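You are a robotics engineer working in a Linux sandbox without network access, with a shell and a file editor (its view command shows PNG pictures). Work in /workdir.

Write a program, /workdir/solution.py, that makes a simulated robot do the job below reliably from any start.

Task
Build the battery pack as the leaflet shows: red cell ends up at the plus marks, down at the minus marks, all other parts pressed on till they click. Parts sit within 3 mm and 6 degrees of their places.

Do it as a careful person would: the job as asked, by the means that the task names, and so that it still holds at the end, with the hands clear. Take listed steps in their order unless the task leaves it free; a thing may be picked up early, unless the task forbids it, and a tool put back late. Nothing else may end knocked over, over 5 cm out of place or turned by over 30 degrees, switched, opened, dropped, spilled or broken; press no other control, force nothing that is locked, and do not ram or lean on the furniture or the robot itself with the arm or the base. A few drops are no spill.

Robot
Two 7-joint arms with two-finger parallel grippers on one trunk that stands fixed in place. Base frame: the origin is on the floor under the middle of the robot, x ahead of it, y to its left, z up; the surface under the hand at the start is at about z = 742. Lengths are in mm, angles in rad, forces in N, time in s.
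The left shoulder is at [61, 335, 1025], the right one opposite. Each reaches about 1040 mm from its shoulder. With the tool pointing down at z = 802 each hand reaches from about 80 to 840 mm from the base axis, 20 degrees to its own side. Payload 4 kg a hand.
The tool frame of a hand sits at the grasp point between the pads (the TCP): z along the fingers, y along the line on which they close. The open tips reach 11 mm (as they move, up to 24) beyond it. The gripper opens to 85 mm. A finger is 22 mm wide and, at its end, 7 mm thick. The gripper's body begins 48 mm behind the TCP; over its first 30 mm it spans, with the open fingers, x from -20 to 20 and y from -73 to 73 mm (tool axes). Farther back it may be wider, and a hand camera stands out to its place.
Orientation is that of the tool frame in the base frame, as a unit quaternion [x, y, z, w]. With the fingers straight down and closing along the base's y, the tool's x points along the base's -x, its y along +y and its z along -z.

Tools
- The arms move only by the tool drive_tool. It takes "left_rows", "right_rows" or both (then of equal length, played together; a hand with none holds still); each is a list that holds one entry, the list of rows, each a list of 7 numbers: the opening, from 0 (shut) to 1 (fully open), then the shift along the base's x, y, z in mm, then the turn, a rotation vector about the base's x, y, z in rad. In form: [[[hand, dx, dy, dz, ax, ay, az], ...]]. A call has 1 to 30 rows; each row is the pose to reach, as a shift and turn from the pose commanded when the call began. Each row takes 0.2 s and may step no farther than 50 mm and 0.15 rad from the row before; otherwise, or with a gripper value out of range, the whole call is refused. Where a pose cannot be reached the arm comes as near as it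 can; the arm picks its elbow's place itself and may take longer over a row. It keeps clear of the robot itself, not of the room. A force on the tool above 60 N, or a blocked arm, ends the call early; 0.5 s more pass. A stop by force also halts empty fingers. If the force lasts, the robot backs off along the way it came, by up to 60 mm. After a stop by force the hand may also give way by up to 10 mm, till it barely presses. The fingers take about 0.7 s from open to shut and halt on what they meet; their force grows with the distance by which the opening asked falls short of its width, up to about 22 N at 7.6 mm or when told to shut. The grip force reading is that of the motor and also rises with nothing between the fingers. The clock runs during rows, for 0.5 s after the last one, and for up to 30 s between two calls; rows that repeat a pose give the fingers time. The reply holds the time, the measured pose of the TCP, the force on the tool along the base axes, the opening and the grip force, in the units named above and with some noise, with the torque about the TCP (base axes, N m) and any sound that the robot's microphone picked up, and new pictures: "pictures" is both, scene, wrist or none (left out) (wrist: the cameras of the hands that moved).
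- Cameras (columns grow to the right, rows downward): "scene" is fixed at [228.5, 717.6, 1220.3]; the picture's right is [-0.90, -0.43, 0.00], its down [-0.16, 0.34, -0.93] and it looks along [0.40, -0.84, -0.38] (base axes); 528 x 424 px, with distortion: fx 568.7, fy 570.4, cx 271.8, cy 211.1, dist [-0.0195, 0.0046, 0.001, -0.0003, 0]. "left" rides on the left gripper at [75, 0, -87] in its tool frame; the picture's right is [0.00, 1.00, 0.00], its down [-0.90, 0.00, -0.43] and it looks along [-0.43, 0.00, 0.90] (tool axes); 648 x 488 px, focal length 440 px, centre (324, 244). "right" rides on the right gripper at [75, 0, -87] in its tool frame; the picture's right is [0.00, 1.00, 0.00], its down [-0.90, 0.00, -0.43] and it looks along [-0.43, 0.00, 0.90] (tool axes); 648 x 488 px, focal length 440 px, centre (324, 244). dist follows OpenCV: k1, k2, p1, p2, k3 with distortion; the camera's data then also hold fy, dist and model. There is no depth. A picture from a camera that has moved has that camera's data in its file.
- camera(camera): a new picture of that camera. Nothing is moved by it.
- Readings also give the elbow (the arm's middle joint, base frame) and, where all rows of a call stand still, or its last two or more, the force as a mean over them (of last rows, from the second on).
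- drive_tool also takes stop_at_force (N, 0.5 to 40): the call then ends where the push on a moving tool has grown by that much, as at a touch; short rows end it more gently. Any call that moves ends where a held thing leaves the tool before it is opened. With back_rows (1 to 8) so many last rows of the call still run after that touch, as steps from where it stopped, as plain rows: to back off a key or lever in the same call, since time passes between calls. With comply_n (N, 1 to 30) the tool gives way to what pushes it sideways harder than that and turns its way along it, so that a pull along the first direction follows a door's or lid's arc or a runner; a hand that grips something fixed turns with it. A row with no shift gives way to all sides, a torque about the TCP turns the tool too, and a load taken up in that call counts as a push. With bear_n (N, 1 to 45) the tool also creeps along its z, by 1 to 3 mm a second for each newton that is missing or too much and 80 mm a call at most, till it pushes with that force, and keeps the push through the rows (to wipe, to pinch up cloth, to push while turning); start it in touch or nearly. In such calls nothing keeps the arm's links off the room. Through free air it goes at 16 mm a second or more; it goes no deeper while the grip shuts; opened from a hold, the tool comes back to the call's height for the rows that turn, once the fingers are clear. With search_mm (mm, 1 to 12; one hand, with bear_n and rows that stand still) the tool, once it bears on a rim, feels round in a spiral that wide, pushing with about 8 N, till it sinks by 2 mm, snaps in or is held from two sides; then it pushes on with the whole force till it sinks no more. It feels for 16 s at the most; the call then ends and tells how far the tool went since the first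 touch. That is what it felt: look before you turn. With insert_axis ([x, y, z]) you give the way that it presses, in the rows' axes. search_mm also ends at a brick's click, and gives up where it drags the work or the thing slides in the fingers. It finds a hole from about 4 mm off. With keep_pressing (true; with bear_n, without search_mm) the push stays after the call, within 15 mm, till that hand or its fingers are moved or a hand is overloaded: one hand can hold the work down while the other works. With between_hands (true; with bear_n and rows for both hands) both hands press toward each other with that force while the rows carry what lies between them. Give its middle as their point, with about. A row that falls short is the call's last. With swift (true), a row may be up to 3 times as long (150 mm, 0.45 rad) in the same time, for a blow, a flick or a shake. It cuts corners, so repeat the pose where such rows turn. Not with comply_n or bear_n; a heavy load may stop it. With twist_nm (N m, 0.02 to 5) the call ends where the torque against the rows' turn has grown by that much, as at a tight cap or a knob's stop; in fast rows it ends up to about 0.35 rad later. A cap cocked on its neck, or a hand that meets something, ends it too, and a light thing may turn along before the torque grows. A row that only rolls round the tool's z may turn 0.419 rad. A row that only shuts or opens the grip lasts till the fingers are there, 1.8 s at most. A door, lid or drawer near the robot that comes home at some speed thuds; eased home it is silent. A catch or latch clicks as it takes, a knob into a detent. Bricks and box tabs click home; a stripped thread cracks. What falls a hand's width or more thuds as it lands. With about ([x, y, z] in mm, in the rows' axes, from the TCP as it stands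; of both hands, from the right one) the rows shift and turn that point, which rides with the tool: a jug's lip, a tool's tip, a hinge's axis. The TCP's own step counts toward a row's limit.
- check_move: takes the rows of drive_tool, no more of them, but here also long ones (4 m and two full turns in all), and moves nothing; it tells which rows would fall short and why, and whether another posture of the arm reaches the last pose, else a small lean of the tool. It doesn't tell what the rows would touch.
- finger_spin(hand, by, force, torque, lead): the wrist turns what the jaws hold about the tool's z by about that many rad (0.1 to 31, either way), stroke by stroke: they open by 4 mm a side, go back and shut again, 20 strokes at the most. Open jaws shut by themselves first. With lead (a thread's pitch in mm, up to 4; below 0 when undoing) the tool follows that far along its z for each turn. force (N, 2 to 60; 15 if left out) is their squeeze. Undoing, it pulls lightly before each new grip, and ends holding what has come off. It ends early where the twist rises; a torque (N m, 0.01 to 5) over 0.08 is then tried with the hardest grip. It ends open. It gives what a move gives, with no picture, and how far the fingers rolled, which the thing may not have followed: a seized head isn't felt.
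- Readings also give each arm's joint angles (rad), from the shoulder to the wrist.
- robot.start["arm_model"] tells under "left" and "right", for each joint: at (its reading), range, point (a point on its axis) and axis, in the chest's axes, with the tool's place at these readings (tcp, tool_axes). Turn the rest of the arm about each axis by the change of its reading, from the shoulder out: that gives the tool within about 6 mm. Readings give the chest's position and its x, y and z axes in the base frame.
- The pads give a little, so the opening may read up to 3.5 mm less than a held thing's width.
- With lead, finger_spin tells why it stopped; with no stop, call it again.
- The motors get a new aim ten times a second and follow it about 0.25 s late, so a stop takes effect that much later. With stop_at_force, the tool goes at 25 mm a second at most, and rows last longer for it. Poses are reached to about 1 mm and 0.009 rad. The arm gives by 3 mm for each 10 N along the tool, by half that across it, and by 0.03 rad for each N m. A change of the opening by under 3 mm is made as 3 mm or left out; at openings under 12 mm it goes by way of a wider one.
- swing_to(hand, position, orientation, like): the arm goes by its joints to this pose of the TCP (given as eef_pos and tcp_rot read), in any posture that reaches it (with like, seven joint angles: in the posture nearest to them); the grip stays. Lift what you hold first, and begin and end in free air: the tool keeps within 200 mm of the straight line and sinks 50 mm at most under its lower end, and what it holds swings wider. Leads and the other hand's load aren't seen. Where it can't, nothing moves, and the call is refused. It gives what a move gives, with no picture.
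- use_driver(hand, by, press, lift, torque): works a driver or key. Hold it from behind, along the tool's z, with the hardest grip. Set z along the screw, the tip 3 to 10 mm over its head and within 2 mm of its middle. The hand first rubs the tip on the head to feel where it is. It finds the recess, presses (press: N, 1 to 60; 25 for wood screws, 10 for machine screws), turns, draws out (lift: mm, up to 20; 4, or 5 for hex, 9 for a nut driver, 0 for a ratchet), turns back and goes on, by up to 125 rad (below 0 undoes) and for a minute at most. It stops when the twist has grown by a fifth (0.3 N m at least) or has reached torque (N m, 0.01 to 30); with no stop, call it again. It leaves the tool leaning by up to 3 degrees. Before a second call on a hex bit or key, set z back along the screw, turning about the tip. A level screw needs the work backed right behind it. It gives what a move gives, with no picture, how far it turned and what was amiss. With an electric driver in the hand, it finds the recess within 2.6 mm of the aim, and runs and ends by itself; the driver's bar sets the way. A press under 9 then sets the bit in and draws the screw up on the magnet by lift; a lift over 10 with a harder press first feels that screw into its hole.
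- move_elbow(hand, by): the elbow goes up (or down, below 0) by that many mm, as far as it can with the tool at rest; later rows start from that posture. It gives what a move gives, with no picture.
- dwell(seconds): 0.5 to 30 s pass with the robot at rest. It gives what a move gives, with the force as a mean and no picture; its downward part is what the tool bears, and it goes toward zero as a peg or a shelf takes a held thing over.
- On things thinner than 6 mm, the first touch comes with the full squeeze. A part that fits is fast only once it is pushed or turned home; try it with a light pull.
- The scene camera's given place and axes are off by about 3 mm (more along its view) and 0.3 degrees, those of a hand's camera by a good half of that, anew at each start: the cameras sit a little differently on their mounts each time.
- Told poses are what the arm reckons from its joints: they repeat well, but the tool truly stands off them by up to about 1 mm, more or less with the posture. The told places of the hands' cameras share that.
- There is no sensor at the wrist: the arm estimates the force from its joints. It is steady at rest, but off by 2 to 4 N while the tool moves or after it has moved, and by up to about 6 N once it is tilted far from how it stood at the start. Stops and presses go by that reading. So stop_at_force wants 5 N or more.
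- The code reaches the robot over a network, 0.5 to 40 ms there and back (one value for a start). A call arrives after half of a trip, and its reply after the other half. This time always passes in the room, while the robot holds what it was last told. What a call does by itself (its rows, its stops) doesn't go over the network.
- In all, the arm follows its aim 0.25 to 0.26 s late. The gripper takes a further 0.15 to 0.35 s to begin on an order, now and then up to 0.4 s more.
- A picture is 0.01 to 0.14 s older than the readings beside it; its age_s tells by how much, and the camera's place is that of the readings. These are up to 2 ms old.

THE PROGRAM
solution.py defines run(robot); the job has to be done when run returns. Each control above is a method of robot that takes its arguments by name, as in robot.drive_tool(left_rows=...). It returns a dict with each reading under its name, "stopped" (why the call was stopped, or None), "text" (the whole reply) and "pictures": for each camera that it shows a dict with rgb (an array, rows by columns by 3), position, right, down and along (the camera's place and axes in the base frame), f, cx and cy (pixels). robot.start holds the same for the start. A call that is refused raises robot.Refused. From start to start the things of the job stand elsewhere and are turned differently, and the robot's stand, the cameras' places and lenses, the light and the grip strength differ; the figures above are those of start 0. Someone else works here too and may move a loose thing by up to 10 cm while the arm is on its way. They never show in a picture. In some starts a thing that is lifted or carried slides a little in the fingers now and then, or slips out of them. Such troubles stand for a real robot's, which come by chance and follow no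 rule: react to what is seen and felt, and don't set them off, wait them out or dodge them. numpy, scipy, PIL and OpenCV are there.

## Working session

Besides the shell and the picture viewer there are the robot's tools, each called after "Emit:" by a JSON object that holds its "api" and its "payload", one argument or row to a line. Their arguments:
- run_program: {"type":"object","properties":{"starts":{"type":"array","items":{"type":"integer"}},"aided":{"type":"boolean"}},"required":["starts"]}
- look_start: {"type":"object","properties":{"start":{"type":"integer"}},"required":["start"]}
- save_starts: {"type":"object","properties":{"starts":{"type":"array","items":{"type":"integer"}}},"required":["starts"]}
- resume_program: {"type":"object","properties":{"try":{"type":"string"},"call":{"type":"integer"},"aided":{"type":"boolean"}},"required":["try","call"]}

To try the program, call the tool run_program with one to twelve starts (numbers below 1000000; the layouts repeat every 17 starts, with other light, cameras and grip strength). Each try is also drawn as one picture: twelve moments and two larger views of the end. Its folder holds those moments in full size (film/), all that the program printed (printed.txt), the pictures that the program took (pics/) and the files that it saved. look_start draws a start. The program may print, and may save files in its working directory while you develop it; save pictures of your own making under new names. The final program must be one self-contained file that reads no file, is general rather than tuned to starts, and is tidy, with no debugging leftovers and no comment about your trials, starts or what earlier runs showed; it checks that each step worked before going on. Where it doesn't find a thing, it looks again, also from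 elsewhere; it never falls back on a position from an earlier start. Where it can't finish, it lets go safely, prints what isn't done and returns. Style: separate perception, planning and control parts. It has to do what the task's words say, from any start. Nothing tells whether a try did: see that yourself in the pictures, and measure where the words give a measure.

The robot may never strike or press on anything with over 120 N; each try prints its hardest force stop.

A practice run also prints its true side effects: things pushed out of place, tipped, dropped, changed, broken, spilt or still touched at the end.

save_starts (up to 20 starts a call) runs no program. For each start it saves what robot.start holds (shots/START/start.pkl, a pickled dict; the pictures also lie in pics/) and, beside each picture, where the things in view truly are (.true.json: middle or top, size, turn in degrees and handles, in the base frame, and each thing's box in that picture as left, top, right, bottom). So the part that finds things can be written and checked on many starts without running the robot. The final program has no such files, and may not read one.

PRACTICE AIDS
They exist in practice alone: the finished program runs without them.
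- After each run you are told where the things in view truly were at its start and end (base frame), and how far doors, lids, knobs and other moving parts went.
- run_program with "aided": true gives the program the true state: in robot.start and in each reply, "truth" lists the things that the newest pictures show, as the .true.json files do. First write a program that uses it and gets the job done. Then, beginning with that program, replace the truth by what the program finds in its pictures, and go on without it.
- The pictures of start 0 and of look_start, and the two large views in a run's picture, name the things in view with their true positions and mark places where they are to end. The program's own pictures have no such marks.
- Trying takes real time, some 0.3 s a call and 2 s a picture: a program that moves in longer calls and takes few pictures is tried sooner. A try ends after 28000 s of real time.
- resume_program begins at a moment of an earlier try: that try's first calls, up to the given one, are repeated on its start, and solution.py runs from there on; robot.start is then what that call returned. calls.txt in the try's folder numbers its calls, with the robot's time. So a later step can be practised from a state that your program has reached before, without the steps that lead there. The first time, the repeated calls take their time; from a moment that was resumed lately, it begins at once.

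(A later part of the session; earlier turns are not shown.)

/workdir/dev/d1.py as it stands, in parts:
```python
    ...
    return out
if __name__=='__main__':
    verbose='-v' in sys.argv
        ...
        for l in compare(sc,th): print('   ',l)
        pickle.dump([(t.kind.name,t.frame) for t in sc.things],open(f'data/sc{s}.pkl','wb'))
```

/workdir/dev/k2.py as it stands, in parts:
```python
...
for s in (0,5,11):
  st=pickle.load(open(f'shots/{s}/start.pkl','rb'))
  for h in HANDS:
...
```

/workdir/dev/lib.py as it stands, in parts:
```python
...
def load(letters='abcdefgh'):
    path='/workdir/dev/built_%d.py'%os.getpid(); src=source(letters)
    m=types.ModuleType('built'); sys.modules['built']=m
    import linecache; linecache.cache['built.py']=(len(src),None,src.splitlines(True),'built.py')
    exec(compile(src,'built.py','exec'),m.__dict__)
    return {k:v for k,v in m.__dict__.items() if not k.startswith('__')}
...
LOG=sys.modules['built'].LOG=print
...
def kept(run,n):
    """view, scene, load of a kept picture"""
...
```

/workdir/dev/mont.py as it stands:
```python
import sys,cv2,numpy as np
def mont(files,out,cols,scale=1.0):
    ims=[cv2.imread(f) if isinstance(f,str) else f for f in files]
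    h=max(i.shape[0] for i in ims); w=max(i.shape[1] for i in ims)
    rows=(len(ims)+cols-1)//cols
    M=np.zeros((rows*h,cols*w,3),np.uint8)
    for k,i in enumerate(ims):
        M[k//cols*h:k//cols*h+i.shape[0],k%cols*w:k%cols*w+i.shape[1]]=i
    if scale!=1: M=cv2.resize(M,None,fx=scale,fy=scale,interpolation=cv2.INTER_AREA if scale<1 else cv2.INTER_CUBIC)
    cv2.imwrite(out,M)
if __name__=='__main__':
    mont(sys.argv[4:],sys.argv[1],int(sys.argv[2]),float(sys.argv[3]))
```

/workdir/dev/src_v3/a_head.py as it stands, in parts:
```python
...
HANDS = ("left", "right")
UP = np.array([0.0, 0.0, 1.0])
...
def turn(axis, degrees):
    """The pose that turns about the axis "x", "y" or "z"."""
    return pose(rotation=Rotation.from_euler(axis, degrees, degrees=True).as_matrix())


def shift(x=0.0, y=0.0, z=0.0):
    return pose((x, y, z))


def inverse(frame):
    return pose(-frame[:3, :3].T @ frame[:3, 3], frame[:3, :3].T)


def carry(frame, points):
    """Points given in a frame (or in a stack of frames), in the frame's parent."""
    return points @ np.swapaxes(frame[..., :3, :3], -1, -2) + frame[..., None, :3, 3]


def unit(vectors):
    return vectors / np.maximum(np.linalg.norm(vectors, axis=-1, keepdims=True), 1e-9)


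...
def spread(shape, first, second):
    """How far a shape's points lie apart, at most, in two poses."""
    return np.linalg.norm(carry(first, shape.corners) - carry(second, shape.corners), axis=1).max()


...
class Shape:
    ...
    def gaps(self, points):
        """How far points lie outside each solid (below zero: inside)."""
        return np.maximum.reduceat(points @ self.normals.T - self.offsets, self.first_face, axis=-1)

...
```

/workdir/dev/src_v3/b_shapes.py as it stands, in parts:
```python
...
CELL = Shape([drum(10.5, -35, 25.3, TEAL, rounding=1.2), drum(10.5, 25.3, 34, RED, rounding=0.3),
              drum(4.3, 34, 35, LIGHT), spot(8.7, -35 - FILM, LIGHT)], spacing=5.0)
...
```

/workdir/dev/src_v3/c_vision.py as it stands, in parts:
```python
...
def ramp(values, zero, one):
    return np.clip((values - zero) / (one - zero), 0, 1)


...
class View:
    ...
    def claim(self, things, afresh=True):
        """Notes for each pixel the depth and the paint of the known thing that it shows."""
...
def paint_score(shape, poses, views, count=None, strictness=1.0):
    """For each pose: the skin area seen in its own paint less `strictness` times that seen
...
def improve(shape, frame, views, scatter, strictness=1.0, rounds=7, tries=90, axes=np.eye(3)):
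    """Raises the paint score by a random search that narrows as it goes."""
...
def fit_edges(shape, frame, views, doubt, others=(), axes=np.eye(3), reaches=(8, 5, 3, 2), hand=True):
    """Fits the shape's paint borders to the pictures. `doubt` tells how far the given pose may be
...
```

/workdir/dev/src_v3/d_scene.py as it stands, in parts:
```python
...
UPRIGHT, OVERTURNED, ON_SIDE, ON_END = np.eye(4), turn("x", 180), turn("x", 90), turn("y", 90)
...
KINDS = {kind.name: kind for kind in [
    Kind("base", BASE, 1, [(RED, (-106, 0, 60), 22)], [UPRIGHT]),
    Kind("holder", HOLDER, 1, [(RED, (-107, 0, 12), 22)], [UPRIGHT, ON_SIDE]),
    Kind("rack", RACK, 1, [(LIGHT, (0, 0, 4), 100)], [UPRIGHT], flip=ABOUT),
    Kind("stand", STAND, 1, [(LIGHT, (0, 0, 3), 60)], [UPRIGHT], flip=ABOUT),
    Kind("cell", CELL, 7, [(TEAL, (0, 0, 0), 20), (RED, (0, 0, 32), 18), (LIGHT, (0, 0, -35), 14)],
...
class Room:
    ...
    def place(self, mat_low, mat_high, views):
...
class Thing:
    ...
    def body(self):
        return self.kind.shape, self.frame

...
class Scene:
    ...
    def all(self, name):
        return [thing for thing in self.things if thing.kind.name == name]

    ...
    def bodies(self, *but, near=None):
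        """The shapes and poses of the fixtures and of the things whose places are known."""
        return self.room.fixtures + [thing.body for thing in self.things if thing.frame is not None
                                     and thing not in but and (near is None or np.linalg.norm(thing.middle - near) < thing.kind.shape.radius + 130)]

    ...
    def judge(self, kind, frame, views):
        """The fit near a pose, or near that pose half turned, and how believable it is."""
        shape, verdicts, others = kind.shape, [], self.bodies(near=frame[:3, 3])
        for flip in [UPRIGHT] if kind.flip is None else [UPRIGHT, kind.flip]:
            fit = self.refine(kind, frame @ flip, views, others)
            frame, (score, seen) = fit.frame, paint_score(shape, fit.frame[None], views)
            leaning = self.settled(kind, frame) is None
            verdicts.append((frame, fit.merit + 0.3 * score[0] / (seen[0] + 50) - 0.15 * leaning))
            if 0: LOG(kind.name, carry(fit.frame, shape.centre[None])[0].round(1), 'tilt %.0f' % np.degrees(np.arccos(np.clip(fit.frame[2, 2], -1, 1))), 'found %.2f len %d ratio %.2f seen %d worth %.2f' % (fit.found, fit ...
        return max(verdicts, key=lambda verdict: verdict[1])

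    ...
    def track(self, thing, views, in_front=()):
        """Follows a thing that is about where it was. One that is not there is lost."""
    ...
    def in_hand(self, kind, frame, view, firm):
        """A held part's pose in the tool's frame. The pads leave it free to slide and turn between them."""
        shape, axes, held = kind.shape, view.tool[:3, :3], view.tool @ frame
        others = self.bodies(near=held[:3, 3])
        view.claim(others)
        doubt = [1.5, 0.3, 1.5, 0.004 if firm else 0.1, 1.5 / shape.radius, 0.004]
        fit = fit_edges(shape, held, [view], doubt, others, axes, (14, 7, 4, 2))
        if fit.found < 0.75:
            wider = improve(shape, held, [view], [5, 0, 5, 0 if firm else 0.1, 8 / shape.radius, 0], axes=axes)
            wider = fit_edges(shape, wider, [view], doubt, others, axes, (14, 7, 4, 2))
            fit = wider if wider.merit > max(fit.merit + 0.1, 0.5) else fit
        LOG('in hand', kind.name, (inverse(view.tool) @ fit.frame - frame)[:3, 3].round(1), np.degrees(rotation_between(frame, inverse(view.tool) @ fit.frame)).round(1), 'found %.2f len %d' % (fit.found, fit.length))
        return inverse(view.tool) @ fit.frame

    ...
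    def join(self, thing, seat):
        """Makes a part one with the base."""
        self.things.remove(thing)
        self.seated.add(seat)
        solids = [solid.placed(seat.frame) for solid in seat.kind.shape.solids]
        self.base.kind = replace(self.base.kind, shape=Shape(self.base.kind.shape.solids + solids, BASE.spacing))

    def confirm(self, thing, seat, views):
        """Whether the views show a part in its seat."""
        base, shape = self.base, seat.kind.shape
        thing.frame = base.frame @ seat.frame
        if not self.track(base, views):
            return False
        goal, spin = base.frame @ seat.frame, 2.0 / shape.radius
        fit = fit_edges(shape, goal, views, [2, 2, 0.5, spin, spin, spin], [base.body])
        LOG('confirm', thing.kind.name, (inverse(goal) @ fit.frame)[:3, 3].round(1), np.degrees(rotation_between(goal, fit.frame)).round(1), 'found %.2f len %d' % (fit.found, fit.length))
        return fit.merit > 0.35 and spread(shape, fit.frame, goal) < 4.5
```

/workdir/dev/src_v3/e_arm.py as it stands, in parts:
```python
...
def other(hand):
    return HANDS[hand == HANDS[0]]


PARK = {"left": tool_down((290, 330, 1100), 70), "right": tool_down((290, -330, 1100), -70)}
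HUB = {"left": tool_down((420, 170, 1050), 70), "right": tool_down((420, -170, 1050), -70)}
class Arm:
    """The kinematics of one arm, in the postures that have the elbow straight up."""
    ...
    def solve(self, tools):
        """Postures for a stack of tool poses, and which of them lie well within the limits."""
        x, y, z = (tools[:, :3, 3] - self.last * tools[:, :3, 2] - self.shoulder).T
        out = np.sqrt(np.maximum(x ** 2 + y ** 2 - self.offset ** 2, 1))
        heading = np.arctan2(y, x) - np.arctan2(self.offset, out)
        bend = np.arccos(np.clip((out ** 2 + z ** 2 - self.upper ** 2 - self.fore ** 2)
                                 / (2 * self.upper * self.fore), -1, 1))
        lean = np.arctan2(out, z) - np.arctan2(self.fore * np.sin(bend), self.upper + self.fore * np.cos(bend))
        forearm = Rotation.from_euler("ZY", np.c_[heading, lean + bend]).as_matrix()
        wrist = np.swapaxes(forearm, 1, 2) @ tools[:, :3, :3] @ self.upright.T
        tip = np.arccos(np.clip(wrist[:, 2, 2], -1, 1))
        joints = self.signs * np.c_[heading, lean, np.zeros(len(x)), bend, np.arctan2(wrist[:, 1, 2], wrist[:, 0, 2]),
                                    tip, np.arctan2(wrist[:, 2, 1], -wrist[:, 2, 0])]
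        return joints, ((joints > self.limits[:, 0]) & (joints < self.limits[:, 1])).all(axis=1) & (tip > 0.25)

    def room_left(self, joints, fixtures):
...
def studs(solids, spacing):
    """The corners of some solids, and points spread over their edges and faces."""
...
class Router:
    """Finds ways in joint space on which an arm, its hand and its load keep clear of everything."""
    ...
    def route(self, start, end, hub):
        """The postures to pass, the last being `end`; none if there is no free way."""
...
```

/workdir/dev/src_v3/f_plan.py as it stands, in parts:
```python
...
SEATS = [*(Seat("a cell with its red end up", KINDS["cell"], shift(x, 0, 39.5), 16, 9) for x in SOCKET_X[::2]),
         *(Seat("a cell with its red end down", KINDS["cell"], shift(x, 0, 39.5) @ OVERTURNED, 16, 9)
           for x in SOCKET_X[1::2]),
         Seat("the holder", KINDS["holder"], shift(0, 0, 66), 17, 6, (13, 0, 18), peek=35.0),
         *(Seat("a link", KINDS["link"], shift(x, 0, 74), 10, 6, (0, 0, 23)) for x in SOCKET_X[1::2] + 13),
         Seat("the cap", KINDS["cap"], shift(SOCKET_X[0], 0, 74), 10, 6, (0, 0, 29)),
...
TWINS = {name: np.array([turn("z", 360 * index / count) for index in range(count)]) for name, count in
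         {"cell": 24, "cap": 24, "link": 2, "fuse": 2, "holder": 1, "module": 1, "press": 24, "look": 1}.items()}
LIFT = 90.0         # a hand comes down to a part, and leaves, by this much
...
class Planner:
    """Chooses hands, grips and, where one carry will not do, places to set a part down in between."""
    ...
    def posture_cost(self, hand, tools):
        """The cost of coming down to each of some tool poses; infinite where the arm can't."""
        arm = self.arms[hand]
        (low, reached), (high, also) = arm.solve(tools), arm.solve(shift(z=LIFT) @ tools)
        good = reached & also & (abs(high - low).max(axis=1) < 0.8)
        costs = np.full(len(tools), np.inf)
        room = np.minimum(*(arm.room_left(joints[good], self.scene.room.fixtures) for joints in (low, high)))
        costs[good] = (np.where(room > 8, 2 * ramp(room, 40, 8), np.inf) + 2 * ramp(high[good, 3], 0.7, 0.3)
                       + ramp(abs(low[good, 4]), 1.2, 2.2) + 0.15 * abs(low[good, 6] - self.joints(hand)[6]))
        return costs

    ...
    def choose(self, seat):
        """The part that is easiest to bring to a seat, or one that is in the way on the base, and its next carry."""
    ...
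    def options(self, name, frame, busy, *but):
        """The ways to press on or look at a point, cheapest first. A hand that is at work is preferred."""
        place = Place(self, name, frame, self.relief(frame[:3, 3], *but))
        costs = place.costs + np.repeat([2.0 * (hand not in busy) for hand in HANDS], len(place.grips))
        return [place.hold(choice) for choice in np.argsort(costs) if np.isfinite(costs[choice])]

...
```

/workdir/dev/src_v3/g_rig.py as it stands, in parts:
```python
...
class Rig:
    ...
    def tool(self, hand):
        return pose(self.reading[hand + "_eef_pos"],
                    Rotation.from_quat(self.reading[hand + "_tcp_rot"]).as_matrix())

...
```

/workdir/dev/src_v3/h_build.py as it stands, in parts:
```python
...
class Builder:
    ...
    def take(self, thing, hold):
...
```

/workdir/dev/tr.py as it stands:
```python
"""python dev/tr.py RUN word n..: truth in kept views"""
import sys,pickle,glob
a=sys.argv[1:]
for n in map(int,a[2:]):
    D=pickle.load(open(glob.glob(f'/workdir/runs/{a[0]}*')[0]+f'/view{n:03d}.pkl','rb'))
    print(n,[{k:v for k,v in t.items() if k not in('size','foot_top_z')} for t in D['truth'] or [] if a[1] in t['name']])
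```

```bash
cd /workdir; python dev/tr.py 032_start15 holder 40 | cut -c1-600; cat > dev/ih2.py <<'E'
"""as-taken pose vs truth in all loaded kept views of aided runs"""
from lib import *
sys.modules['built'].LOG=lambda *a:None
for run in sorted(sum([glob.glob(f'/workdir/runs/{r}_*') for r in sys.argv[1:]],[])):
    run=run.split('/')[-1]; anchor=None
    for n in range(1,len(glob.glob(f'/workdir/runs/{run}/view*.pkl'))+1):
        D=pickle.load(open(f'/workdir/runs/{run}/view{n:03d}.pkl','rb'))
        if not D['load']: anchor=None; continue
        if anchor is None: anchor=D['load'][1]
        k=KINDS[D['load'][0]]; tool=D['shot'][1]; F=tool@anchor; mid=carry(F,k.shape.centre[None])[0]
        T=[t for t in D['truth'] or [] if k.name in t['name'] and 'stand' not in t['name'] and 'rack' not in t['name']]
        if not T: continue
        t=min(T,key=lambda t:np.linalg.norm(np.array(t['centre'])-mid))
        d=(np.array(t['centre'])-mid)@tool[:3,:3]
        if np.linalg.norm(d)>2.5: print(run,n,k.name,'true-taken (tool)',d.round(1),'pitch %.0f'%np.degrees(np.arccos(-tool[2,2])),'tilt est %.0f'%np.degrees(np.arccos(np.clip(F[2,2],-1,1))),{a:b for a,b in t.items() if 'tilt' in a or 'lean' in a})
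E
python dev/ih2.py 030 032
```

```text
40 [{'name': 'upper cell holder', 'centre': [432.0, -115.0, 750.0], 'yaw': 72.0, 'tilt': 2}]
030_start11 60 module true-taken (tool) [0.2 0.3 3.4] pitch 0 tilt est 0 {'tilt': 1}
030_start11 61 module true-taken (tool) [1.  0.3 3.8] pitch 0 tilt est 0 {'tilt': 0}
030_start11 64 fuse true-taken (tool) [ 3.1 -0.5  2. ] pitch 45 tilt est 1 {'tilt': 1}
030_start11 65 fuse true-taken (tool) [ 3.2 -0.6  1.8] pitch 49 tilt est 4 {'tilt': 3}
030_start4 13 cell true-taken (tool) [ 1.3 -1.3 -1.8] pitch 0 tilt est 0 {'tilt': 1}
030_start4 17 cell true-taken (tool) [-1.3 -1.2  2.5] pitch 15 tilt est 1 {'tilt': 0}
030_start4 18 cell true-taken (tool) [-0.9 -0.8  2.4] pitch 15 tilt est 0 {'tilt': 0}
030_start4 43 cell true-taken (tool) [-0.7  0.2  2.6] pitch 0 tilt est 90 {'tilt': 89}
030_start7 17 cell true-taken (tool) [ 2.3  0.1 -1.1] pitch 15 tilt est 0 {'tilt': 1}
030_start7 21 cell true-taken (tool) [ 0.7 -0.7  2.8] pitch 0 tilt est 180 {'tilt': 180}
030_start7 22 cell true-taken (tool) [ 1.4 -0.1  3.1] pitch 0 tilt est 180 {'tilt': 180}
030_start7 57 fuse true-taken (tool) [ 0.9 -0.3  3.7] pitch 17 tilt est 88 {'tilt': 92}
030_start7 62 fuse true-taken (tool) [ 3.3 -0.2  1.3] pitch 39 tilt est 84 {'tilt': 85}
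030_start7 63 fuse true-taken (tool) [ 7.8 -0.3 -4.2] pitch 38 tilt est 83 {'tilt': 112}
030_start7 64 fuse true-taken (tool) [ 5.  -0.7 -5.8] pitch 31 tilt est 76 {'tilt': 120}
032_start12 72 fuse true-taken (tool) [ 2.2 -0.6  2.3] pitch 45 tilt est 0 {'tilt': 1}
032_start12 73 fuse true-taken (tool) [ 2.1 -0.5  2. ] pitch 47 tilt est 2 {'tilt': 2}
032_start13 27 cell true-taken (tool) [ 3.  -0.6 -0.2] pitch 45 tilt est 0 {'tilt': 5}
032_start13 28 cell true-taken (tool) [ 3.1 -0.1 -0.2] pitch 49 tilt est 4 {'tilt': 1}
032_start13 83 holder true-taken (tool) [-2.4  0.3  1.3] pitch 30 tilt est 0 {'tilt': 0}
032_start13 91 link true-taken (tool) [-2.  -0.3  1.5] pitch 0 tilt est 0 {'tilt': 2}
032_start13 103 link true-taken (tool) [-2.5  0.2  0.9] pitch 60 tilt est 0 {'tilt': 0}
032_start13 121 fuse true-taken (tool) [ 4.1 -0.1  3. ] pitch 45 tilt est 1 {'tilt': 2}
032_start13 122 fuse true-taken (tool) [ 3.9 -0.2  3.7] pitch 31 tilt est 76 {'tilt': 78}
032_start15 39 cell true-taken (tool) [ 0.3 -1.8 20.5] pitch 0 tilt est 180 {'tilt': 179}
032_start15 40 cell true-taken (tool) [ 1.  -1.3 19.9] pitch 0 tilt est 180 {'tilt': 179}
032_start16 22 cell true-taken (tool) [ 1.   0.3 -2.3] pitch 0 tilt est 90 {'tilt': 90}
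032_start16 53 holder true-taken (tool) [-1.1 -0.6  8.4] pitch 0 tilt est 0 {'tilt': 0}
032_start16 54 holder true-taken (tool) [-1.5 -0.1  8.2] pitch 0 tilt est 0 {'tilt': 0}
```

```bash
cd /workdir; cat > dev/ih3.py <<'E'
"""wide in-hand variants vs truth"""
from lib import *
sys.modules['built'].LOG=lambda *a:None
for run in sorted(sum([glob.glob(f'/workdir/runs/{r}_*') for r in sys.argv[1:]],[])):
    run=run.split('/')[-1]; anchor=None
    for n in range(1,len(glob.glob(f'/workdir/runs/{run}/view*.pkl'))+1):
        D=pickle.load(open(f'/workdir/runs/{run}/view{n:03d}.pkl','rb'))
        if not D['load']: anchor=None; continue
        if anchor is None: anchor=D['load'][1]
        v,sc,ld=kept(run,n); k=ld[0]; shape=k.shape; held=v.tool@anchor; axes=v.tool[:3,:3]
        mid=lambda F:carry(F,shape.centre[None])[0]
        T=[t for t in D['truth'] or [] if k.name in t['name'] and 'stand' not in t['name'] and 'rack' not in t['name']]
        if not T: continue
        t=min(T,key=lambda t:np.linalg.norm(np.array(t['centre'])-mid(held)))
        others=sc.bodies(near=held[:3,3]); v.claim(others)
        doubt=[1.5,0.3,1.5,0.004,1.5/shape.radius,0.004]
        fit=fit_edges(shape,held,[v],doubt,others,axes,(14,7,4,2))
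        if fit.found>=0.75: continue
        def rep(f): return '%.2f e%.1f t%+.0f'%(f.merit,np.linalg.norm(mid(f.frame)-t['centre']),np.degrees(np.arccos(np.clip(f.frame[2,2],-1,1)))-t['tilt'])
        out=[rep(fit)]
        for r in (0,8):
            w=improve(shape,held,[v],[5,0,5,0,r/shape.radius,0],axes=axes); w=fit_edges(shape,w,[v],doubt,others,axes,(14,7,4,2)); out.append(rep(w)+('*' if w.merit>max(fit.merit+.1,.5) else ' '))
        print(run,n,k.name,' | '.join(out))
E
python dev/ih3.py 030 032
```

```text
030_start0 16 cell 0.61 e0.7 t+0 | 0.23 e34.1 t+2  | 0.32 e21.0 t+18 
030_start0 19 cell 0.60 e1.0 t-0 | 0.53 e6.6 t-2  | 0.52 e11.1 t-3 
030_start0 31 holder 0.58 e0.5 t+1 | 0.59 e0.5 t+1  | 0.59 e0.5 t+2 
030_start0 47 cap 0.51 e1.6 t+3 | 0.22 e16.8 t+7  | 0.24 e16.7 t+7 
030_start0 48 cap 0.53 e1.7 t-0 | 0.31 e16.7 t-1  | 0.31 e17.7 t-1 
030_start0 51 module 0.64 e0.9 t+0 | 0.59 e1.6 t+2  | 0.48 e4.9 t+10 
030_start0 52 module 0.50 e0.7 t+1 | 0.29 e13.6 t+3  | 0.27 e16.3 t+9 
030_start0 58 fuse 0.57 e2.4 t+2 | 0.75 e2.4 t+3* | 0.04 e10.1 t+4 
030_start10 18 cell 0.71 e1.1 t-1 | 0.71 e0.9 t-1  | 0.36 e12.4 t-4 
030_start10 30 holder 0.73 e0.9 t+1 | 0.79 e1.0 t+1  | 0.23 e5.5 t+14 
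030_start10 46 cap 0.59 e1.6 t+1 | 0.26 e16.9 t+10  | 0.25 e15.6 t+9 
030_start10 47 cap 0.60 e1.2 t-1 | 0.30 e19.1 t-1  | 0.33 e17.8 t-1 
030_start10 50 module 0.69 e1.9 t-1 | 0.60 e4.7 t+5  | 0.58 e5.3 t+7 
030_start10 51 module 0.57 e1.6 t-0 | 0.28 e11.7 t+1  | 0.31 e9.2 t+2 
030_start10 57 fuse 0.68 e1.3 t-2 | 0.43 e5.6 t+6  | 0.38 e5.1 t+4 
030_start11 10 cell 0.69 e1.3 t+1 | 0.19 e31.2 t+1  | 0.34 e23.8 t+6 
030_start11 50 cap 0.60 e1.6 t+4 | 0.28 e15.2 t+7  | 0.27 e13.7 t+6 
030_start11 51 cap 0.64 e1.7 t+0 | 0.36 e16.6 t-2  | 0.35 e16.6 t-1 
030_start11 52 cap 0.68 e2.6 t-3 | 0.20 e14.4 t-1  | 0.19 e15.2 t-1 
030_start11 53 cap 0.64 e2.9 t-1 | 0.23 e14.6 t+1  | 0.23 e13.6 t-0 
030_start11 56 module 0.69 e0.7 t+0 | 0.73 e0.7 t+0  | 0.75 e0.9 t+1 
030_start11 60 module 0.72 e0.6 t-0 | 0.65 e1.4 t+2  | 0.63 e2.7 t+5 
030_start11 61 module 0.61 e1.7 t+0 | 0.58 e2.4 t+0  | 0.53 e3.8 t+1 
030_start4 11 cell 0.58 e1.0 t+0 | 0.35 e10.5 t-4  | 0.25 e15.7 t-7 
030_start4 21 cell 0.69 e0.6 t+0 | 0.24 e14.8 t-1  | 0.47 e7.8 t+5 
030_start4 25 cell 0.69 e1.2 t-2 | 0.38 e28.1 t+0  | 0.21 e24.8 t-15 
030_start4 30 cell 0.68 e2.9 t+2 | 0.15 e25.1 t-2  | 0.09 e24.2 t+14 
030_start4 36 cell 0.69 e1.6 t+1 | 0.36 e7.2 t-1  | 0.34 e10.4 t-2 
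030_start4 43 cell 0.70 e1.4 t+1 | 0.52 e6.5 t-2  | 0.42 e16.3 t+11 
030_start4 48 cell 0.68 e1.3 t+1 | 0.31 e24.1 t+0  | 0.40 e8.1 t-7 
030_start7 49 cap 0.63 e1.8 t+2 | 0.18 e14.7 t+2  | 0.22 e16.1 t+5 
030_start7 50 cap 0.63 e1.4 t+2 | 0.64 e4.3 t+6  | 0.49 e14.6 t+21 
030_start7 53 module 0.66 e1.4 t+2 | 0.68 e2.0 t+3  | 0.60 e4.2 t+8 
030_start7 54 module 0.50 e1.6 t-1 | 0.48 e4.7 t+2  | 0.49 e5.3 t+6 
030_start7 60 fuse 0.68 e1.7 t+2 | 0.41 e8.0 t+9  | 0.31 e6.0 t+12 
030_start7 61 fuse 0.68 e2.2 t-3 | 0.35 e8.9 t+12  | 0.33 e5.6 t+5 
030_start7 63 fuse 0.54 e2.0 t-21 | 0.17 e14.6 t-36  | 0.36 e7.2 t-18 
030_start7 64 fuse 0.34 e7.1 t-40 | 0.30 e24.2 t-42  | 0.30 e23.8 t-35 
030_start7 69 fuse 0.68 e1.8 t-4 | 0.15 e21.2 t-2  | 0.38 e4.8 t+6 
030_start7 70 fuse 0.67 e2.0 t-3 | 0.05 e18.2 t+4  | 0.30 e7.6 t+7 
030_start7 71 fuse 0.66 e1.9 t-3 | 0.06 e11.8 t+4  | 0.45 e4.8 t+5 
030_start9 3 cell 0.65 e1.2 t-0 | 0.21 e12.0 t+1  | 0.36 e13.4 t+10 
030_start9 6 cell 0.53 e1.4 t-0 | 0.22 e28.3 t+0  | 0.29 e13.6 t+11 
030_start9 7 cell 0.64 e1.8 t-1 | 0.16 e21.4 t-1  | 0.38 e9.8 t+5 
030_start9 10 cell 0.59 e1.0 t+1 | 0.23 e25.5 t+3  | 0.32 e15.1 t+12 
030_start9 11 cell 0.71 e1.3 t-1 | 0.21 e12.9 t+2  | 0.35 e10.6 t+3 
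030_start9 21 cell 0.65 e1.3 t-0 | 0.61 e1.4 t-0  | 0.40 e1.7 t-3 
030_start9 25 cell 0.66 e0.9 t-1 | 0.51 e7.6 t-4  | 0.26 e10.9 t-14 
030_start9 29 cell 0.69 e2.1 t-0 | 0.50 e5.1 t-3  | 0.77 e1.1 t-0 
030_start9 30 cell 0.63 e2.0 t+1 | 0.45 e7.9 t-3  | 0.29 e8.0 t+0 
030_start9 31 cell 0.71 e2.4 t+1 | 0.50 e7.2 t-4  | 0.32 e8.9 t-14 
030_start9 50 cap 0.49 e0.6 t+5 | 0.23 e17.2 t+2  | 0.14 e15.5 t+8 
030_start9 51 cap 0.57 e1.8 t-3 | 0.26 e15.5 t-2  | 0.12 e14.5 t+1 
030_start9 52 cap 0.59 e2.0 t+2 | 0.26 e14.2 t+2  | 0.20 e13.7 t+5 
030_start9 53 cap 0.58 e2.1 t-0 | 0.29 e13.7 t-0  | 0.27 e15.9 t+1 
030_start9 56 module 0.66 e1.3 t+1 | 0.41 e6.2 t+1  | 0.27 e13.5 t+11 
030_start9 58 module 0.58 e1.0 t-0 | 0.60 e5.8 t+9  | 0.58 e6.6 t+11 
030_start9 59 module 0.53 e1.3 t+0 | 0.33 e13.1 t+1  | 0.32 e13.1 t+7 
032_start12 12 cell 0.65 e0.8 t-1 | 0.59 e4.8 t-0  | 0.66 e5.2 t+8 
032_start12 13 cell 0.66 e0.7 t-1 | 0.54 e5.9 t+1  | 0.79 e6.8 t+11*
032_start12 18 cell 0.66 e1.1 t-3 | 0.59 e3.9 t+0  | 0.73 e7.8 t-13 
032_start12 31 cell 0.71 e1.3 t+1 | 0.47 e4.3 t-0  | 0.42 e8.1 t-1 
032_start12 62 cap 0.67 e0.8 t+0 | 0.72 e0.7 t+0  | 0.38 e9.0 t+1 
032_start12 63 cap 0.58 e0.8 t+0 | 0.33 e20.6 t+3  | 0.37 e19.0 t+22 
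032_start12 68 module 0.64 e1.0 t+1 | 0.56 e2.5 t+6  | 0.54 e3.5 t+9 
032_start12 69 module 0.55 e1.2 t-0 | 0.37 e9.0 t+1  | 0.34 e10.6 t+3 
032_start12 73 fuse 0.62 e1.8 t-0 | 0.04 e23.8 t+0  | 0.17 e10.4 t+7 
032_start13 17 cell 0.69 e0.5 t-0 | 0.26 e15.2 t+1  | 0.13 e17.9 t+12 
032_start13 18 cell 0.69 e1.0 t+0 | 0.15 e16.4 t+1  | 0.25 e12.3 t+1 
032_start13 27 cell 0.70 e2.4 t-1 | 0.21 e21.6 t-4  | 0.07 e20.5 t+13 
032_start13 65 cell 0.59 e0.8 t-0 | 0.35 e11.0 t+2  | 0.30 e23.1 t-17 
032_start13 72 cell 0.65 e0.9 t-1 | 0.54 e5.4 t-3  | 0.62 e7.5 t-4 
032_start13 75 cell 0.71 e1.7 t-0 | 0.53 e1.5 t-1  | 0.22 e17.2 t-1 
032_start13 76 cell 0.50 e1.5 t-1 | 0.30 e15.8 t-2  | 0.20 e11.6 t-13 
032_start13 79 cell 0.68 e1.4 t-0 | 0.50 e3.3 t-1  | 0.35 e17.8 t-7 
032_start13 80 cell 0.49 e0.5 t-1 | 0.22 e20.5 t-1  | 0.43 e9.3 t-6 
032_start13 83 holder 0.48 e1.6 t+1 | 0.53 e2.2 t+0  | 0.18 e23.6 t+7 
032_start13 84 holder 0.51 e2.2 t+0 | 0.38 e4.3 t+0  | 0.15 e24.1 t+7 
032_start13 103 link 0.67 e0.5 t+0 | 0.55 e6.9 t+5  | 0.56 e6.3 t+19 
032_start13 109 cap 0.69 e0.8 t+0 | 0.41 e7.5 t+1  | 0.35 e13.6 t+4 
032_start13 110 cap 0.66 e0.3 t-1 | 0.29 e17.6 t+8  | 0.34 e16.5 t+23 
032_start13 113 module 0.60 e0.6 t+1 | 0.42 e4.5 t+5  | 0.46 e5.7 t+11 
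032_start13 114 module 0.62 e0.8 t-1 | 0.60 e1.6 t-1  | 0.47 e4.9 t+7 
032_start13 121 fuse 0.17 e8.6 t-0 | 0.67 e5.3 t+8* | 0.70 e5.1 t+10*
032_start13 122 fuse 0.18 e4.2 t-2 | 0.33 e7.0 t-7  | 0.31 e13.2 t+8 
032_start13 124 fuse 0.69 e0.7 t+3 | 0.68 e5.4 t+8  | 0.71 e5.1 t+11 
032_start13 125 fuse 0.68 e1.2 t-3 | 0.72 e4.3 t+1  | 0.72 e4.4 t+4 
032_start14 10 cell 0.71 e1.1 t+1 | 0.46 e11.1 t+4  | 0.41 e12.4 t+3 
032_start14 33 holder 0.53 e1.8 t-6 | 0.53 e1.9 t-6  | 0.45 e5.6 t-3 
032_start14 41 holder 0.66 e1.2 t+0 | 0.69 e1.1 t+0  | 0.18 e4.3 t+11 
032_start14 61 module 0.69 e0.7 t+1 | 0.68 e0.9 t+3  | 0.55 e3.0 t+8 
032_start14 62 module 0.67 e0.5 t-2 | 0.59 e2.1 t+1  | 0.53 e3.8 t+6 
032_start15 35 cell 0.60 e1.2 t+0 | 0.20 e15.8 t-1  | 0.19 e17.3 t-21 
032_start15 39 cell 0.22 e20.5 t-3 | 0.67 e2.7 t+1* | 0.67 e2.6 t+1*
032_start15 40 cell 0.26 e20.2 t-1 | 0.31 e13.7 t-1  | 0.36 e9.8 t-8 
032_start15 78 link 0.64 e1.2 t-3 | 0.45 e12.1 t+5  | 0.36 e16.4 t+8 
032_start15 85 link 0.58 e0.9 t+1 | 0.44 e10.9 t+9  | 0.28 e17.2 t-7 
032_start15 95 cap 0.51 e1.1 t+5 | 0.07 e13.9 t+7  | 0.17 e17.5 t+9 
032_start15 96 cap 0.58 e1.2 t-4 | 0.21 e14.6 t+5  | 0.27 e15.8 t+8 
032_start15 100 module 0.68 e2.0 t+1 | 0.59 e4.9 t+7  | 0.53 e6.3 t+12 
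032_start15 101 module 0.57 e1.8 t-0 | 0.27 e14.3 t-0  | 0.27 e11.9 t+2 
032_start16 22 cell 0.55 e1.6 t-1 | 0.52 e4.4 t-3  | 0.36 e14.7 t-10 
032_start16 45 cell 0.63 e1.7 t+1 | 0.19 e21.0 t+0  | 0.21 e21.4 t-1 
032_start16 53 holder 0.44 e2.3 t+2 | 0.81 e2.0 t+0* | 0.82 e2.1 t+0*
032_start16 54 holder 0.62 e0.9 t+1 | 0.78 e1.8 t+0* | 0.81 e2.0 t+0*
032_start16 76 module 0.64 e2.0 t-2 | 0.54 e4.3 t+2  | 0.45 e6.8 t+10 
032_start16 77 module 0.61 e2.0 t+0 | 0.31 e13.9 t-1  | 0.27 e6.7 t+2 
032_start16 80 fuse 0.43 e1.5 t+2 | 0.44 e1.4 t+3  | 0.48 e11.5 t-54 
032_start16 84 fuse 0.65 e2.8 t-3 | 0.26 e11.1 t+9  | 0.57 e3.6 t+3 
```

```bash
cd /workdir; cat > dev/ih3.py <<'E'
"""wide in-hand variants vs truth"""
from lib import *
sys.modules['built'].LOG=lambda *a:None
for run in sorted(sum([glob.glob(f'/workdir/runs/{r}_*') for r in sys.argv[1:]],[])):
    run=run.split('/')[-1]; anchor=None
    for n in range(1,len(glob.glob(f'/workdir/runs/{run}/view*.pkl'))+1):
        D=pickle.load(open(f'/workdir/runs/{run}/view{n:03d}.pkl','rb'))
        if not D['load']: anchor=None; continue
        if anchor is None: anchor=D['load'][1]
        v,sc,ld=kept(run,n); k=ld[0]; shape=k.shape; held=v.tool@anchor; axes=v.tool[:3,:3]
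        mid=lambda F:carry(F,shape.centre[None])[0]
        T=[t for t in D['truth'] or [] if k.name in t['name'] and 'stand' not in t['name'] and 'rack' not in t['name']]
        if not T: continue
        t=min(T,key=lambda t:np.linalg.norm(np.array(t['centre'])-mid(held)))
        others=sc.bodies(near=held[:3,3]); v.claim(others)
        doubt=[1.5,0.3,1.5,0.004,1.5/shape.radius,0.004]
        fit=fit_edges(shape,held,[v],doubt,others,axes,(14,7,4,2))
        if fit.found>=0.75: continue
        def rep(f): return '%.2f e%.1f t%+.0f'%(f.merit,np.linalg.norm(mid(f.frame)-t['centre']),np.degrees(np.arccos(np.clip(f.frame[2,2],-1,1)))-t['tilt'])
        out=[rep(fit)]; t0=time.time()
        down=unit(-UP+axes[:,1]*axes[2,1])
        W=[(fit_edges(shape,shift(*d*down)@held,[v],doubt,others,axes,(14,7,4,2)),d) for d in (4,8,12,16,21)]
        w,d=max(W,key=lambda p:p[0].merit)
        if w.merit>fit.merit+.04 or fit.merit<0.45: print(run,n,k.name,rep(fit),'|',d,rep(w),'gain %.2f'%(w.merit-fit.merit),'%.1fs'%(time.time()-t0))
E
python dev/ih3.py 030 032
```

```text
030_start0 31 holder 0.58 e0.5 t+1 | 4 0.71 e1.4 t+0 gain 0.14 0.5s
030_start0 58 fuse 0.57 e2.4 t+2 | 8 0.75 e5.9 t+4 gain 0.18 0.3s
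030_start11 56 module 0.69 e0.7 t+0 | 8 0.75 e0.8 t+0 gain 0.05 0.3s
030_start7 64 fuse 0.34 e7.1 t-40 | 4 0.34 e10.2 t-38 gain -0.00 0.1s
030_start9 29 cell 0.69 e2.1 t-0 | 4 0.77 e0.9 t-0 gain 0.08 0.1s
030_start9 30 cell 0.63 e2.0 t+1 | 4 0.70 e0.9 t-0 gain 0.07 0.1s
030_start9 31 cell 0.71 e2.4 t+1 | 4 0.76 e0.8 t-0 gain 0.05 0.1s
030_start9 50 cap 0.49 e0.6 t+5 | 4 0.53 e0.8 t+5 gain 0.04 0.2s
030_start9 58 module 0.58 e1.0 t-0 | 8 0.69 e3.4 t+5 gain 0.11 0.3s
030_start9 59 module 0.53 e1.3 t+0 | 4 0.62 e3.1 t+0 gain 0.09 0.3s
032_start13 76 cell 0.50 e1.5 t-1 | 4 0.55 e3.5 t-2 gain 0.05 0.1s
032_start13 80 cell 0.49 e0.5 t-1 | 4 0.56 e2.5 t-2 gain 0.07 0.1s
032_start13 103 link 0.67 e0.5 t+0 | 8 0.72 e0.9 t+0 gain 0.05 0.1s
032_start13 121 fuse 0.17 e8.6 t-0 | 12 0.77 e1.5 t+1 gain 0.61 0.3s
032_start13 122 fuse 0.18 e4.2 t-2 | 4 0.40 e1.9 t-2 gain 0.22 0.1s
032_start13 125 fuse 0.68 e1.2 t-3 | 4 0.84 e0.9 t-4 gain 0.16 0.3s
032_start15 39 cell 0.22 e20.5 t-3 | 21 0.67 e1.9 t+1 gain 0.46 0.1s
032_start15 40 cell 0.26 e20.2 t-1 | 16 0.64 e2.2 t+1 gain 0.38 0.1s
032_start15 78 link 0.64 e1.2 t-3 | 4 0.70 e1.7 t-2 gain 0.06 0.2s
032_start15 95 cap 0.51 e1.1 t+5 | 4 0.59 e1.3 t+6 gain 0.08 0.2s
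032_start16 53 holder 0.44 e2.3 t+2 | 16 0.83 e2.1 t+0 gain 0.39 0.4s
032_start16 54 holder 0.62 e0.9 t+1 | 16 0.73 e1.8 t+0 gain 0.11 0.5s
032_start16 80 fuse 0.43 e1.5 t+2 | 8 0.47 e7.4 t-18 gain 0.05 0.2s
```

```bash
cd /workdir; python - <<'E'
import re
def sub(f,a,b):
    s=open(f).read(); assert s.count(a)==1,(f,a,s.count(a)); open(f,'w').write(s.replace(a,b))
sub('src/e_arm.py','''        return joints, ((joints > self.limits[:, 0]) & (joints < self.limits[:, 1])).all(axis=1) & (tip > 0.25)
''','''        flipped = joints * (1, 1, 1, 1, 1, -1, 1) - math.pi * np.sign(joints) * (0, 0, 0, 0, 1, 0, 1)
        plain, also = (((q > self.limits[:, 0]) & (q < self.limits[:, 1])).all(axis=1) for q in (joints, flipped))
        return np.where((also & ~plain)[:, None], flipped, joints), (plain | also) & (tip > 0.25)
''')
sub('src/e_arm.py','''"""Postures for a stack of tool poses, and which of them lie well within the limits."""''','''"""Postures for a stack of tool poses, and which of them lie well within the limits.
        The wrist is bent backward only where it has to be."""''')
sub('src/f_plan.py','''+ ramp(abs(low[good, 4]), 1.2, 2.2) + 0.15''','''+ ramp(abs(low[good, 4]), 1.2, 2.2) + 3 * (low[good, 5] < 0) + 0.15''')
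sub('src/d_scene.py','''            wider = improve(shape, held, [view], [5, 0, 5, 0 if firm else 0.1, 8 / shape.radius, 0], axes=axes)
            wider = fit_edges(shape, wider, [view], doubt, others, axes, (14, 7, 4, 2))
            fit = wider if wider.merit > max(fit.merit + 0.1, 0.5) else fit
''','''            down = unit(axes[2, 1] * axes[:, 1] - UP)
            slid = max((fit_edges(shape, shift(*way * down) @ held, [view], doubt, others, axes, reaches)
                        for way in range(4, 25, 4)), key=lambda rival: rival.merit)
            fit = slid if slid.merit > fit.merit + 0.2 else fit
''')
sub('src/d_scene.py','''        doubt = [1.5, 0.3, 1.5, 0.004 if firm else 0.1, 1.5 / shape.radius, 0.004]
        fit = fit_edges(shape, held, [view], doubt, others, axes, (14, 7, 4, 2))
''','''        doubt, reaches = [1.5, 0.3, 1.5, 0.004 if firm else 0.1, 1.5 / shape.radius, 0.004], (14, 7, 4, 2)
        fit = fit_edges(shape, held, [view], doubt, others, axes, reaches)
''')
sub('src/d_scene.py','''            verdicts.append((frame, fit.merit + 0.3 * score[0] / (seen[0] + 50) - 0.15 * leaning))
''','''            buried = kind.name in TWINS and any(
                body.gaps(carry(inverse(place) @ frame, shape.centre[None])).min() < -3 for body, place in others)
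            verdicts.append((frame, fit.merit + 0.3 * score[0] / (seen[0] + 50) - 0.15 * leaning - buried))
''')
sub('src/d_scene.py','''        return fit.merit > 0.35 and spread(shape, fit.frame, goal) < 4.5
''','''        right, wrong = paint_score(shape, np.array([fit.frame, fit.frame @ OVERTURNED]), views)[0]
        LOG('polarity', round(right), round(wrong))
        return fit.merit > 0.35 and spread(shape, fit.frame, goal) < 4.5 and (shape is not CELL or right > wrong)
''')
E
cat > dev/pol.py <<'E'
"""polarity scores at the confirm views"""
from lib import *
import re
sys.modules['built'].LOG=lambda *a:None
for run in sorted(sum([glob.glob(f'/workdir/runs/{r}_*') for r in sys.argv[1:]],[])):
    out=[]
    for l in open(run+'/log.txt'):
        if l.startswith('VIEW'): n=int(l.split()[1])
        if l.startswith('confirm cell'):
            v,sc,ld=kept(run.split('/')[-1],n); seat=SEATS[len(sc.seated)]
            sc.track(sc.base,[v]); goal=sc.base.frame@seat.frame
            f=fit_edges(CELL,goal,[v],[2,2,.5,.05,.05,.05],[sc.base.body]); v.claim([sc.base.body])
            a=paint_score(CELL,np.array([f.frame,f.frame@OVERTURNED]),[v])[0]
            v.claim([]); b=paint_score(CELL,np.array([f.frame,f.frame@OVERTURNED]),[v])[0]
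            out.append('%d/%d(%d/%d)'%(*a,*b))
    print(run[-12:],' '.join(out))
E
python dev/pol.py 030 032
```

```text
s/030_start0 165/-41(331/-98) 402/-10(360/-61) 439/30(401/-37) 316/-54(316/-54) 114/-279(-6/-400) 136/-273(8/-403) 105/-257(105/-257)
/030_start10 200/-14(363/-68) 385/-36(344/-89) 458/44(425/-11) 451/38(415/-19) 127/-271(4/-400) 124/-279(10/-400) 135/-264(10/-396)
/030_start11 309/-92(215/-129) 429/8(403/-36) 317/-60(317/-60) 323/-62(323/-62) 144/-277(29/-399) 153/-270(35/-395) 163/-260(36/-394)
s/030_start4 156/-49(327/-105) 315/-60(315/-60) 648/163(648/163) 322/-61(322/-61) 121/-277(-10/-415) 82/-276(-38/-404)
s/030_start7 364/-63(249/-104) 461/57(430/-1) 457/51(425/-3) 316/-60(316/-60) 154/-261(31/-393) 160/-264(33/-400) 140/-271(9/-408)
s/030_start9 297/-124(211/-155) 395/-8(356/-74) 376/-26(343/-90) 321/-61(321/-61) 142/-273(19/-401) 143/-272(36/-383) 143/-272(18/-402)
/032_start12 177/-26(350/-79) 377/-40(339/-88) 313/-63(313/-63) 119/-278(-5/-408) 142/-263(21/-387) 127/-268(3/-398)
/032_start13 316/-59(316/-59) 493/12(493/12) 312/-67(312/-67) 93/-291(-15/-405) 79/-294(-23/-400) 60/-311(-52/-431)
/032_start14 249/40(421/-15) 306/-71(306/-71) 563/119(503/27) 323/-55(323/-55) 118/-258(118/-258) 156/-271(22/-530) 2/-285(2/-285)
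/032_start15 364/-58(250/-106) 441/34(408/-19) 316/-60(316/-60) 321/-61(321/-61) 150/-264(29/-391) 118/-257(118/-257) 162/-260(35/-395)
/032_start16 286/-90(286/-90) 322/-62(322/-62) 321/-61(321/-61) 321/-59(321/-59) 118/-257(118/-257) 118/-257(118/-257) 64/-282(-72/-437)
```

```bash
cd /workdir; cat > dev/pl.py <<'E'
"""offline plan check on the surveyed layouts: python dev/pl.py [-v] [-j seed] layouts"""
from lib import *
sys.modules['built'].LOG=lambda *a:None
def scene_of(s):
    path=f'data/scene{s}.pkl'
    old=pickle.load(open(path,'rb'))
    room=object.__new__(Room); room.find_leaflet=lambda views:old.fixtures[2][1]; room.place(old.mat_low,old.mat_high,None)
    sc=object.__new__(Scene); sc.room=room
    sc.things=[Thing(KINDS[n],f) for n,f in pickle.load(open(f'data/sc{s}.pkl','rb'))]
    sc.base=sc.things[0]; sc.seated=set()
    return sc
def pitch(T): return np.degrees(np.arccos(np.clip(-T[2,2],-1,1)))
if __name__=='__main__':
  A=sys.argv[1:]; verbose='-v' in A; jig=None
  if '-j' in A: i=A.index('-j'); jig=int(A[i+1]); del A[i:i+2]
  for s in [int(a) for a in A if a!='-v']:
    sc=scene_of(s); st=pickle.load(open(f'shots/{s}/start.pkl','rb')); arms={h:Arm(st,h) for h in HANDS}
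    if jig is not None:
        r=np.random.default_rng(jig*100+s); sc.base.frame=shift(*r.uniform(-20,20,2))@sc.base.frame@turn('z',r.uniform(-8,8))
    park={h:arms[h].solve(PARK[h][None])[0][0] for h in HANDS}; hub={h:arms[h].solve(HUB[h][None])[0][0] for h in HANDS}
    q=dict(park); pl=Planner(arms,sc,lambda h:q[h]); out=[]; t00=time.time()
    for seat in SEATS:
        for hop in range(4):
            t0=time.time()
            try: thing,mv=pl.choose(seat)
            except Trouble as e: out.append(f'FAIL {seat.label} {e}'); break
            h=mv.take.hand; a=arms[h]; q[other(h)]=park[other(h)]
            q1=a.solve((shift(z=LIFT)@mv.take.tool)[None])[0][0]; q2=a.solve((shift(z=LIFT)@shift(*-seat.dodge*mv.seats*mv.leave.tool[:3,2]*(1,1,0))@mv.leave.tool)[None])[0][0]
            r1=Router(a,sc,round(mv.take.opening),[]).route(q[h],q1,hub[h]); f0=thing.frame; thing.frame=None
            r2=Router(a,sc,round(mv.take.grip.width),[carry(inverse(mv.take.grip.tool),studs(thing.kind.shape.solids,8))]).route(q1,q2,hub[h])
            q[h]=q2; thing.frame=mv.leave.frame
            line=f'{seat.kind.name} {h[0]} c{mv.cost:.0f} p{pitch(mv.take.tool):.0f}/{pitch(mv.leave.tool):.0f} r{len(r1)}/{len(r2)}'+(' B2' if min(q1[5],q2[5])<0 else '')+('' if mv.seats else ' ->table')
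            if verbose: print(line,f0[:3,3],round(time.time()-t0,1),q1,q2)
            elif mv.cost>25 or not r1 or not r2 or 'B2' in line: out.append(line)
            if mv.seats: sc.join(thing,seat); break
        if seat.button and not pl.options('press',sc.base.frame@seat.frame@shift(*seat.button),HANDS): out.append('NOPRESS '+seat.label)
    print('==',s,round(time.time()-t00),'; '.join(out),flush=True)
E
(python dev/pl.py 0 1 2 3 4 5 6 7 8 > /tmp/a.txt 2>&1 & python dev/pl.py 9 10 11 12 13 14 15 16 > /tmp/b.txt 2>&1; wait); cat /tmp/a.txt /tmp/b.txt
```

```text
== 0 7 fuse r c33 p2/2 r1/2 ->table
== 1 5 fuse r c32 p2/2 r1/1 ->table
== 2 6 fuse r c33 p2/2 r1/1 ->table
== 3 10 fuse r c32 p2/2 r1/1 ->table
== 4 7 fuse r c33 p2/2 r1/1 ->table
== 5 7 fuse r c34 p17/17 r1/1 ->table
== 6 15 
== 7 6 fuse r c35 p17/17 r2/2 ->table
== 8 30 cell l c28 p0/0 r1/1 ->table; cell l c29 p11/15 r1/2 ->table; fuse r c27 p28/60 r1/3 B2
== 9 20 cell l c30 p0/0 r1/1 ->table; FAIL the fuse no hand can get at its place
== 10 7 fuse r c34 p17/17 r1/2 ->table
== 11 10 fuse r c33 p2/2 r1/2 ->table
== 12 32 cell r c28 p0/0 r1/1 ->table; cell l c28 p0/0 r1/2 ->table
== 13 8 holder r c27 p21/21 r1/1 ->table; fuse r c32 p2/2 r1/1 ->table
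== 14 5 FAIL the fuse no hand can get at its place
== 15 7 fuse r c42 p15/15 r1/2 ->table
== 16 30 cell l c29 p15/15 r1/1 ->table; cell l c29 p0/0 r2/1 ->table; holder l c25 p15/15 r1/2 ->table; fuse r c32 p2/2 r1/1 ->table
```

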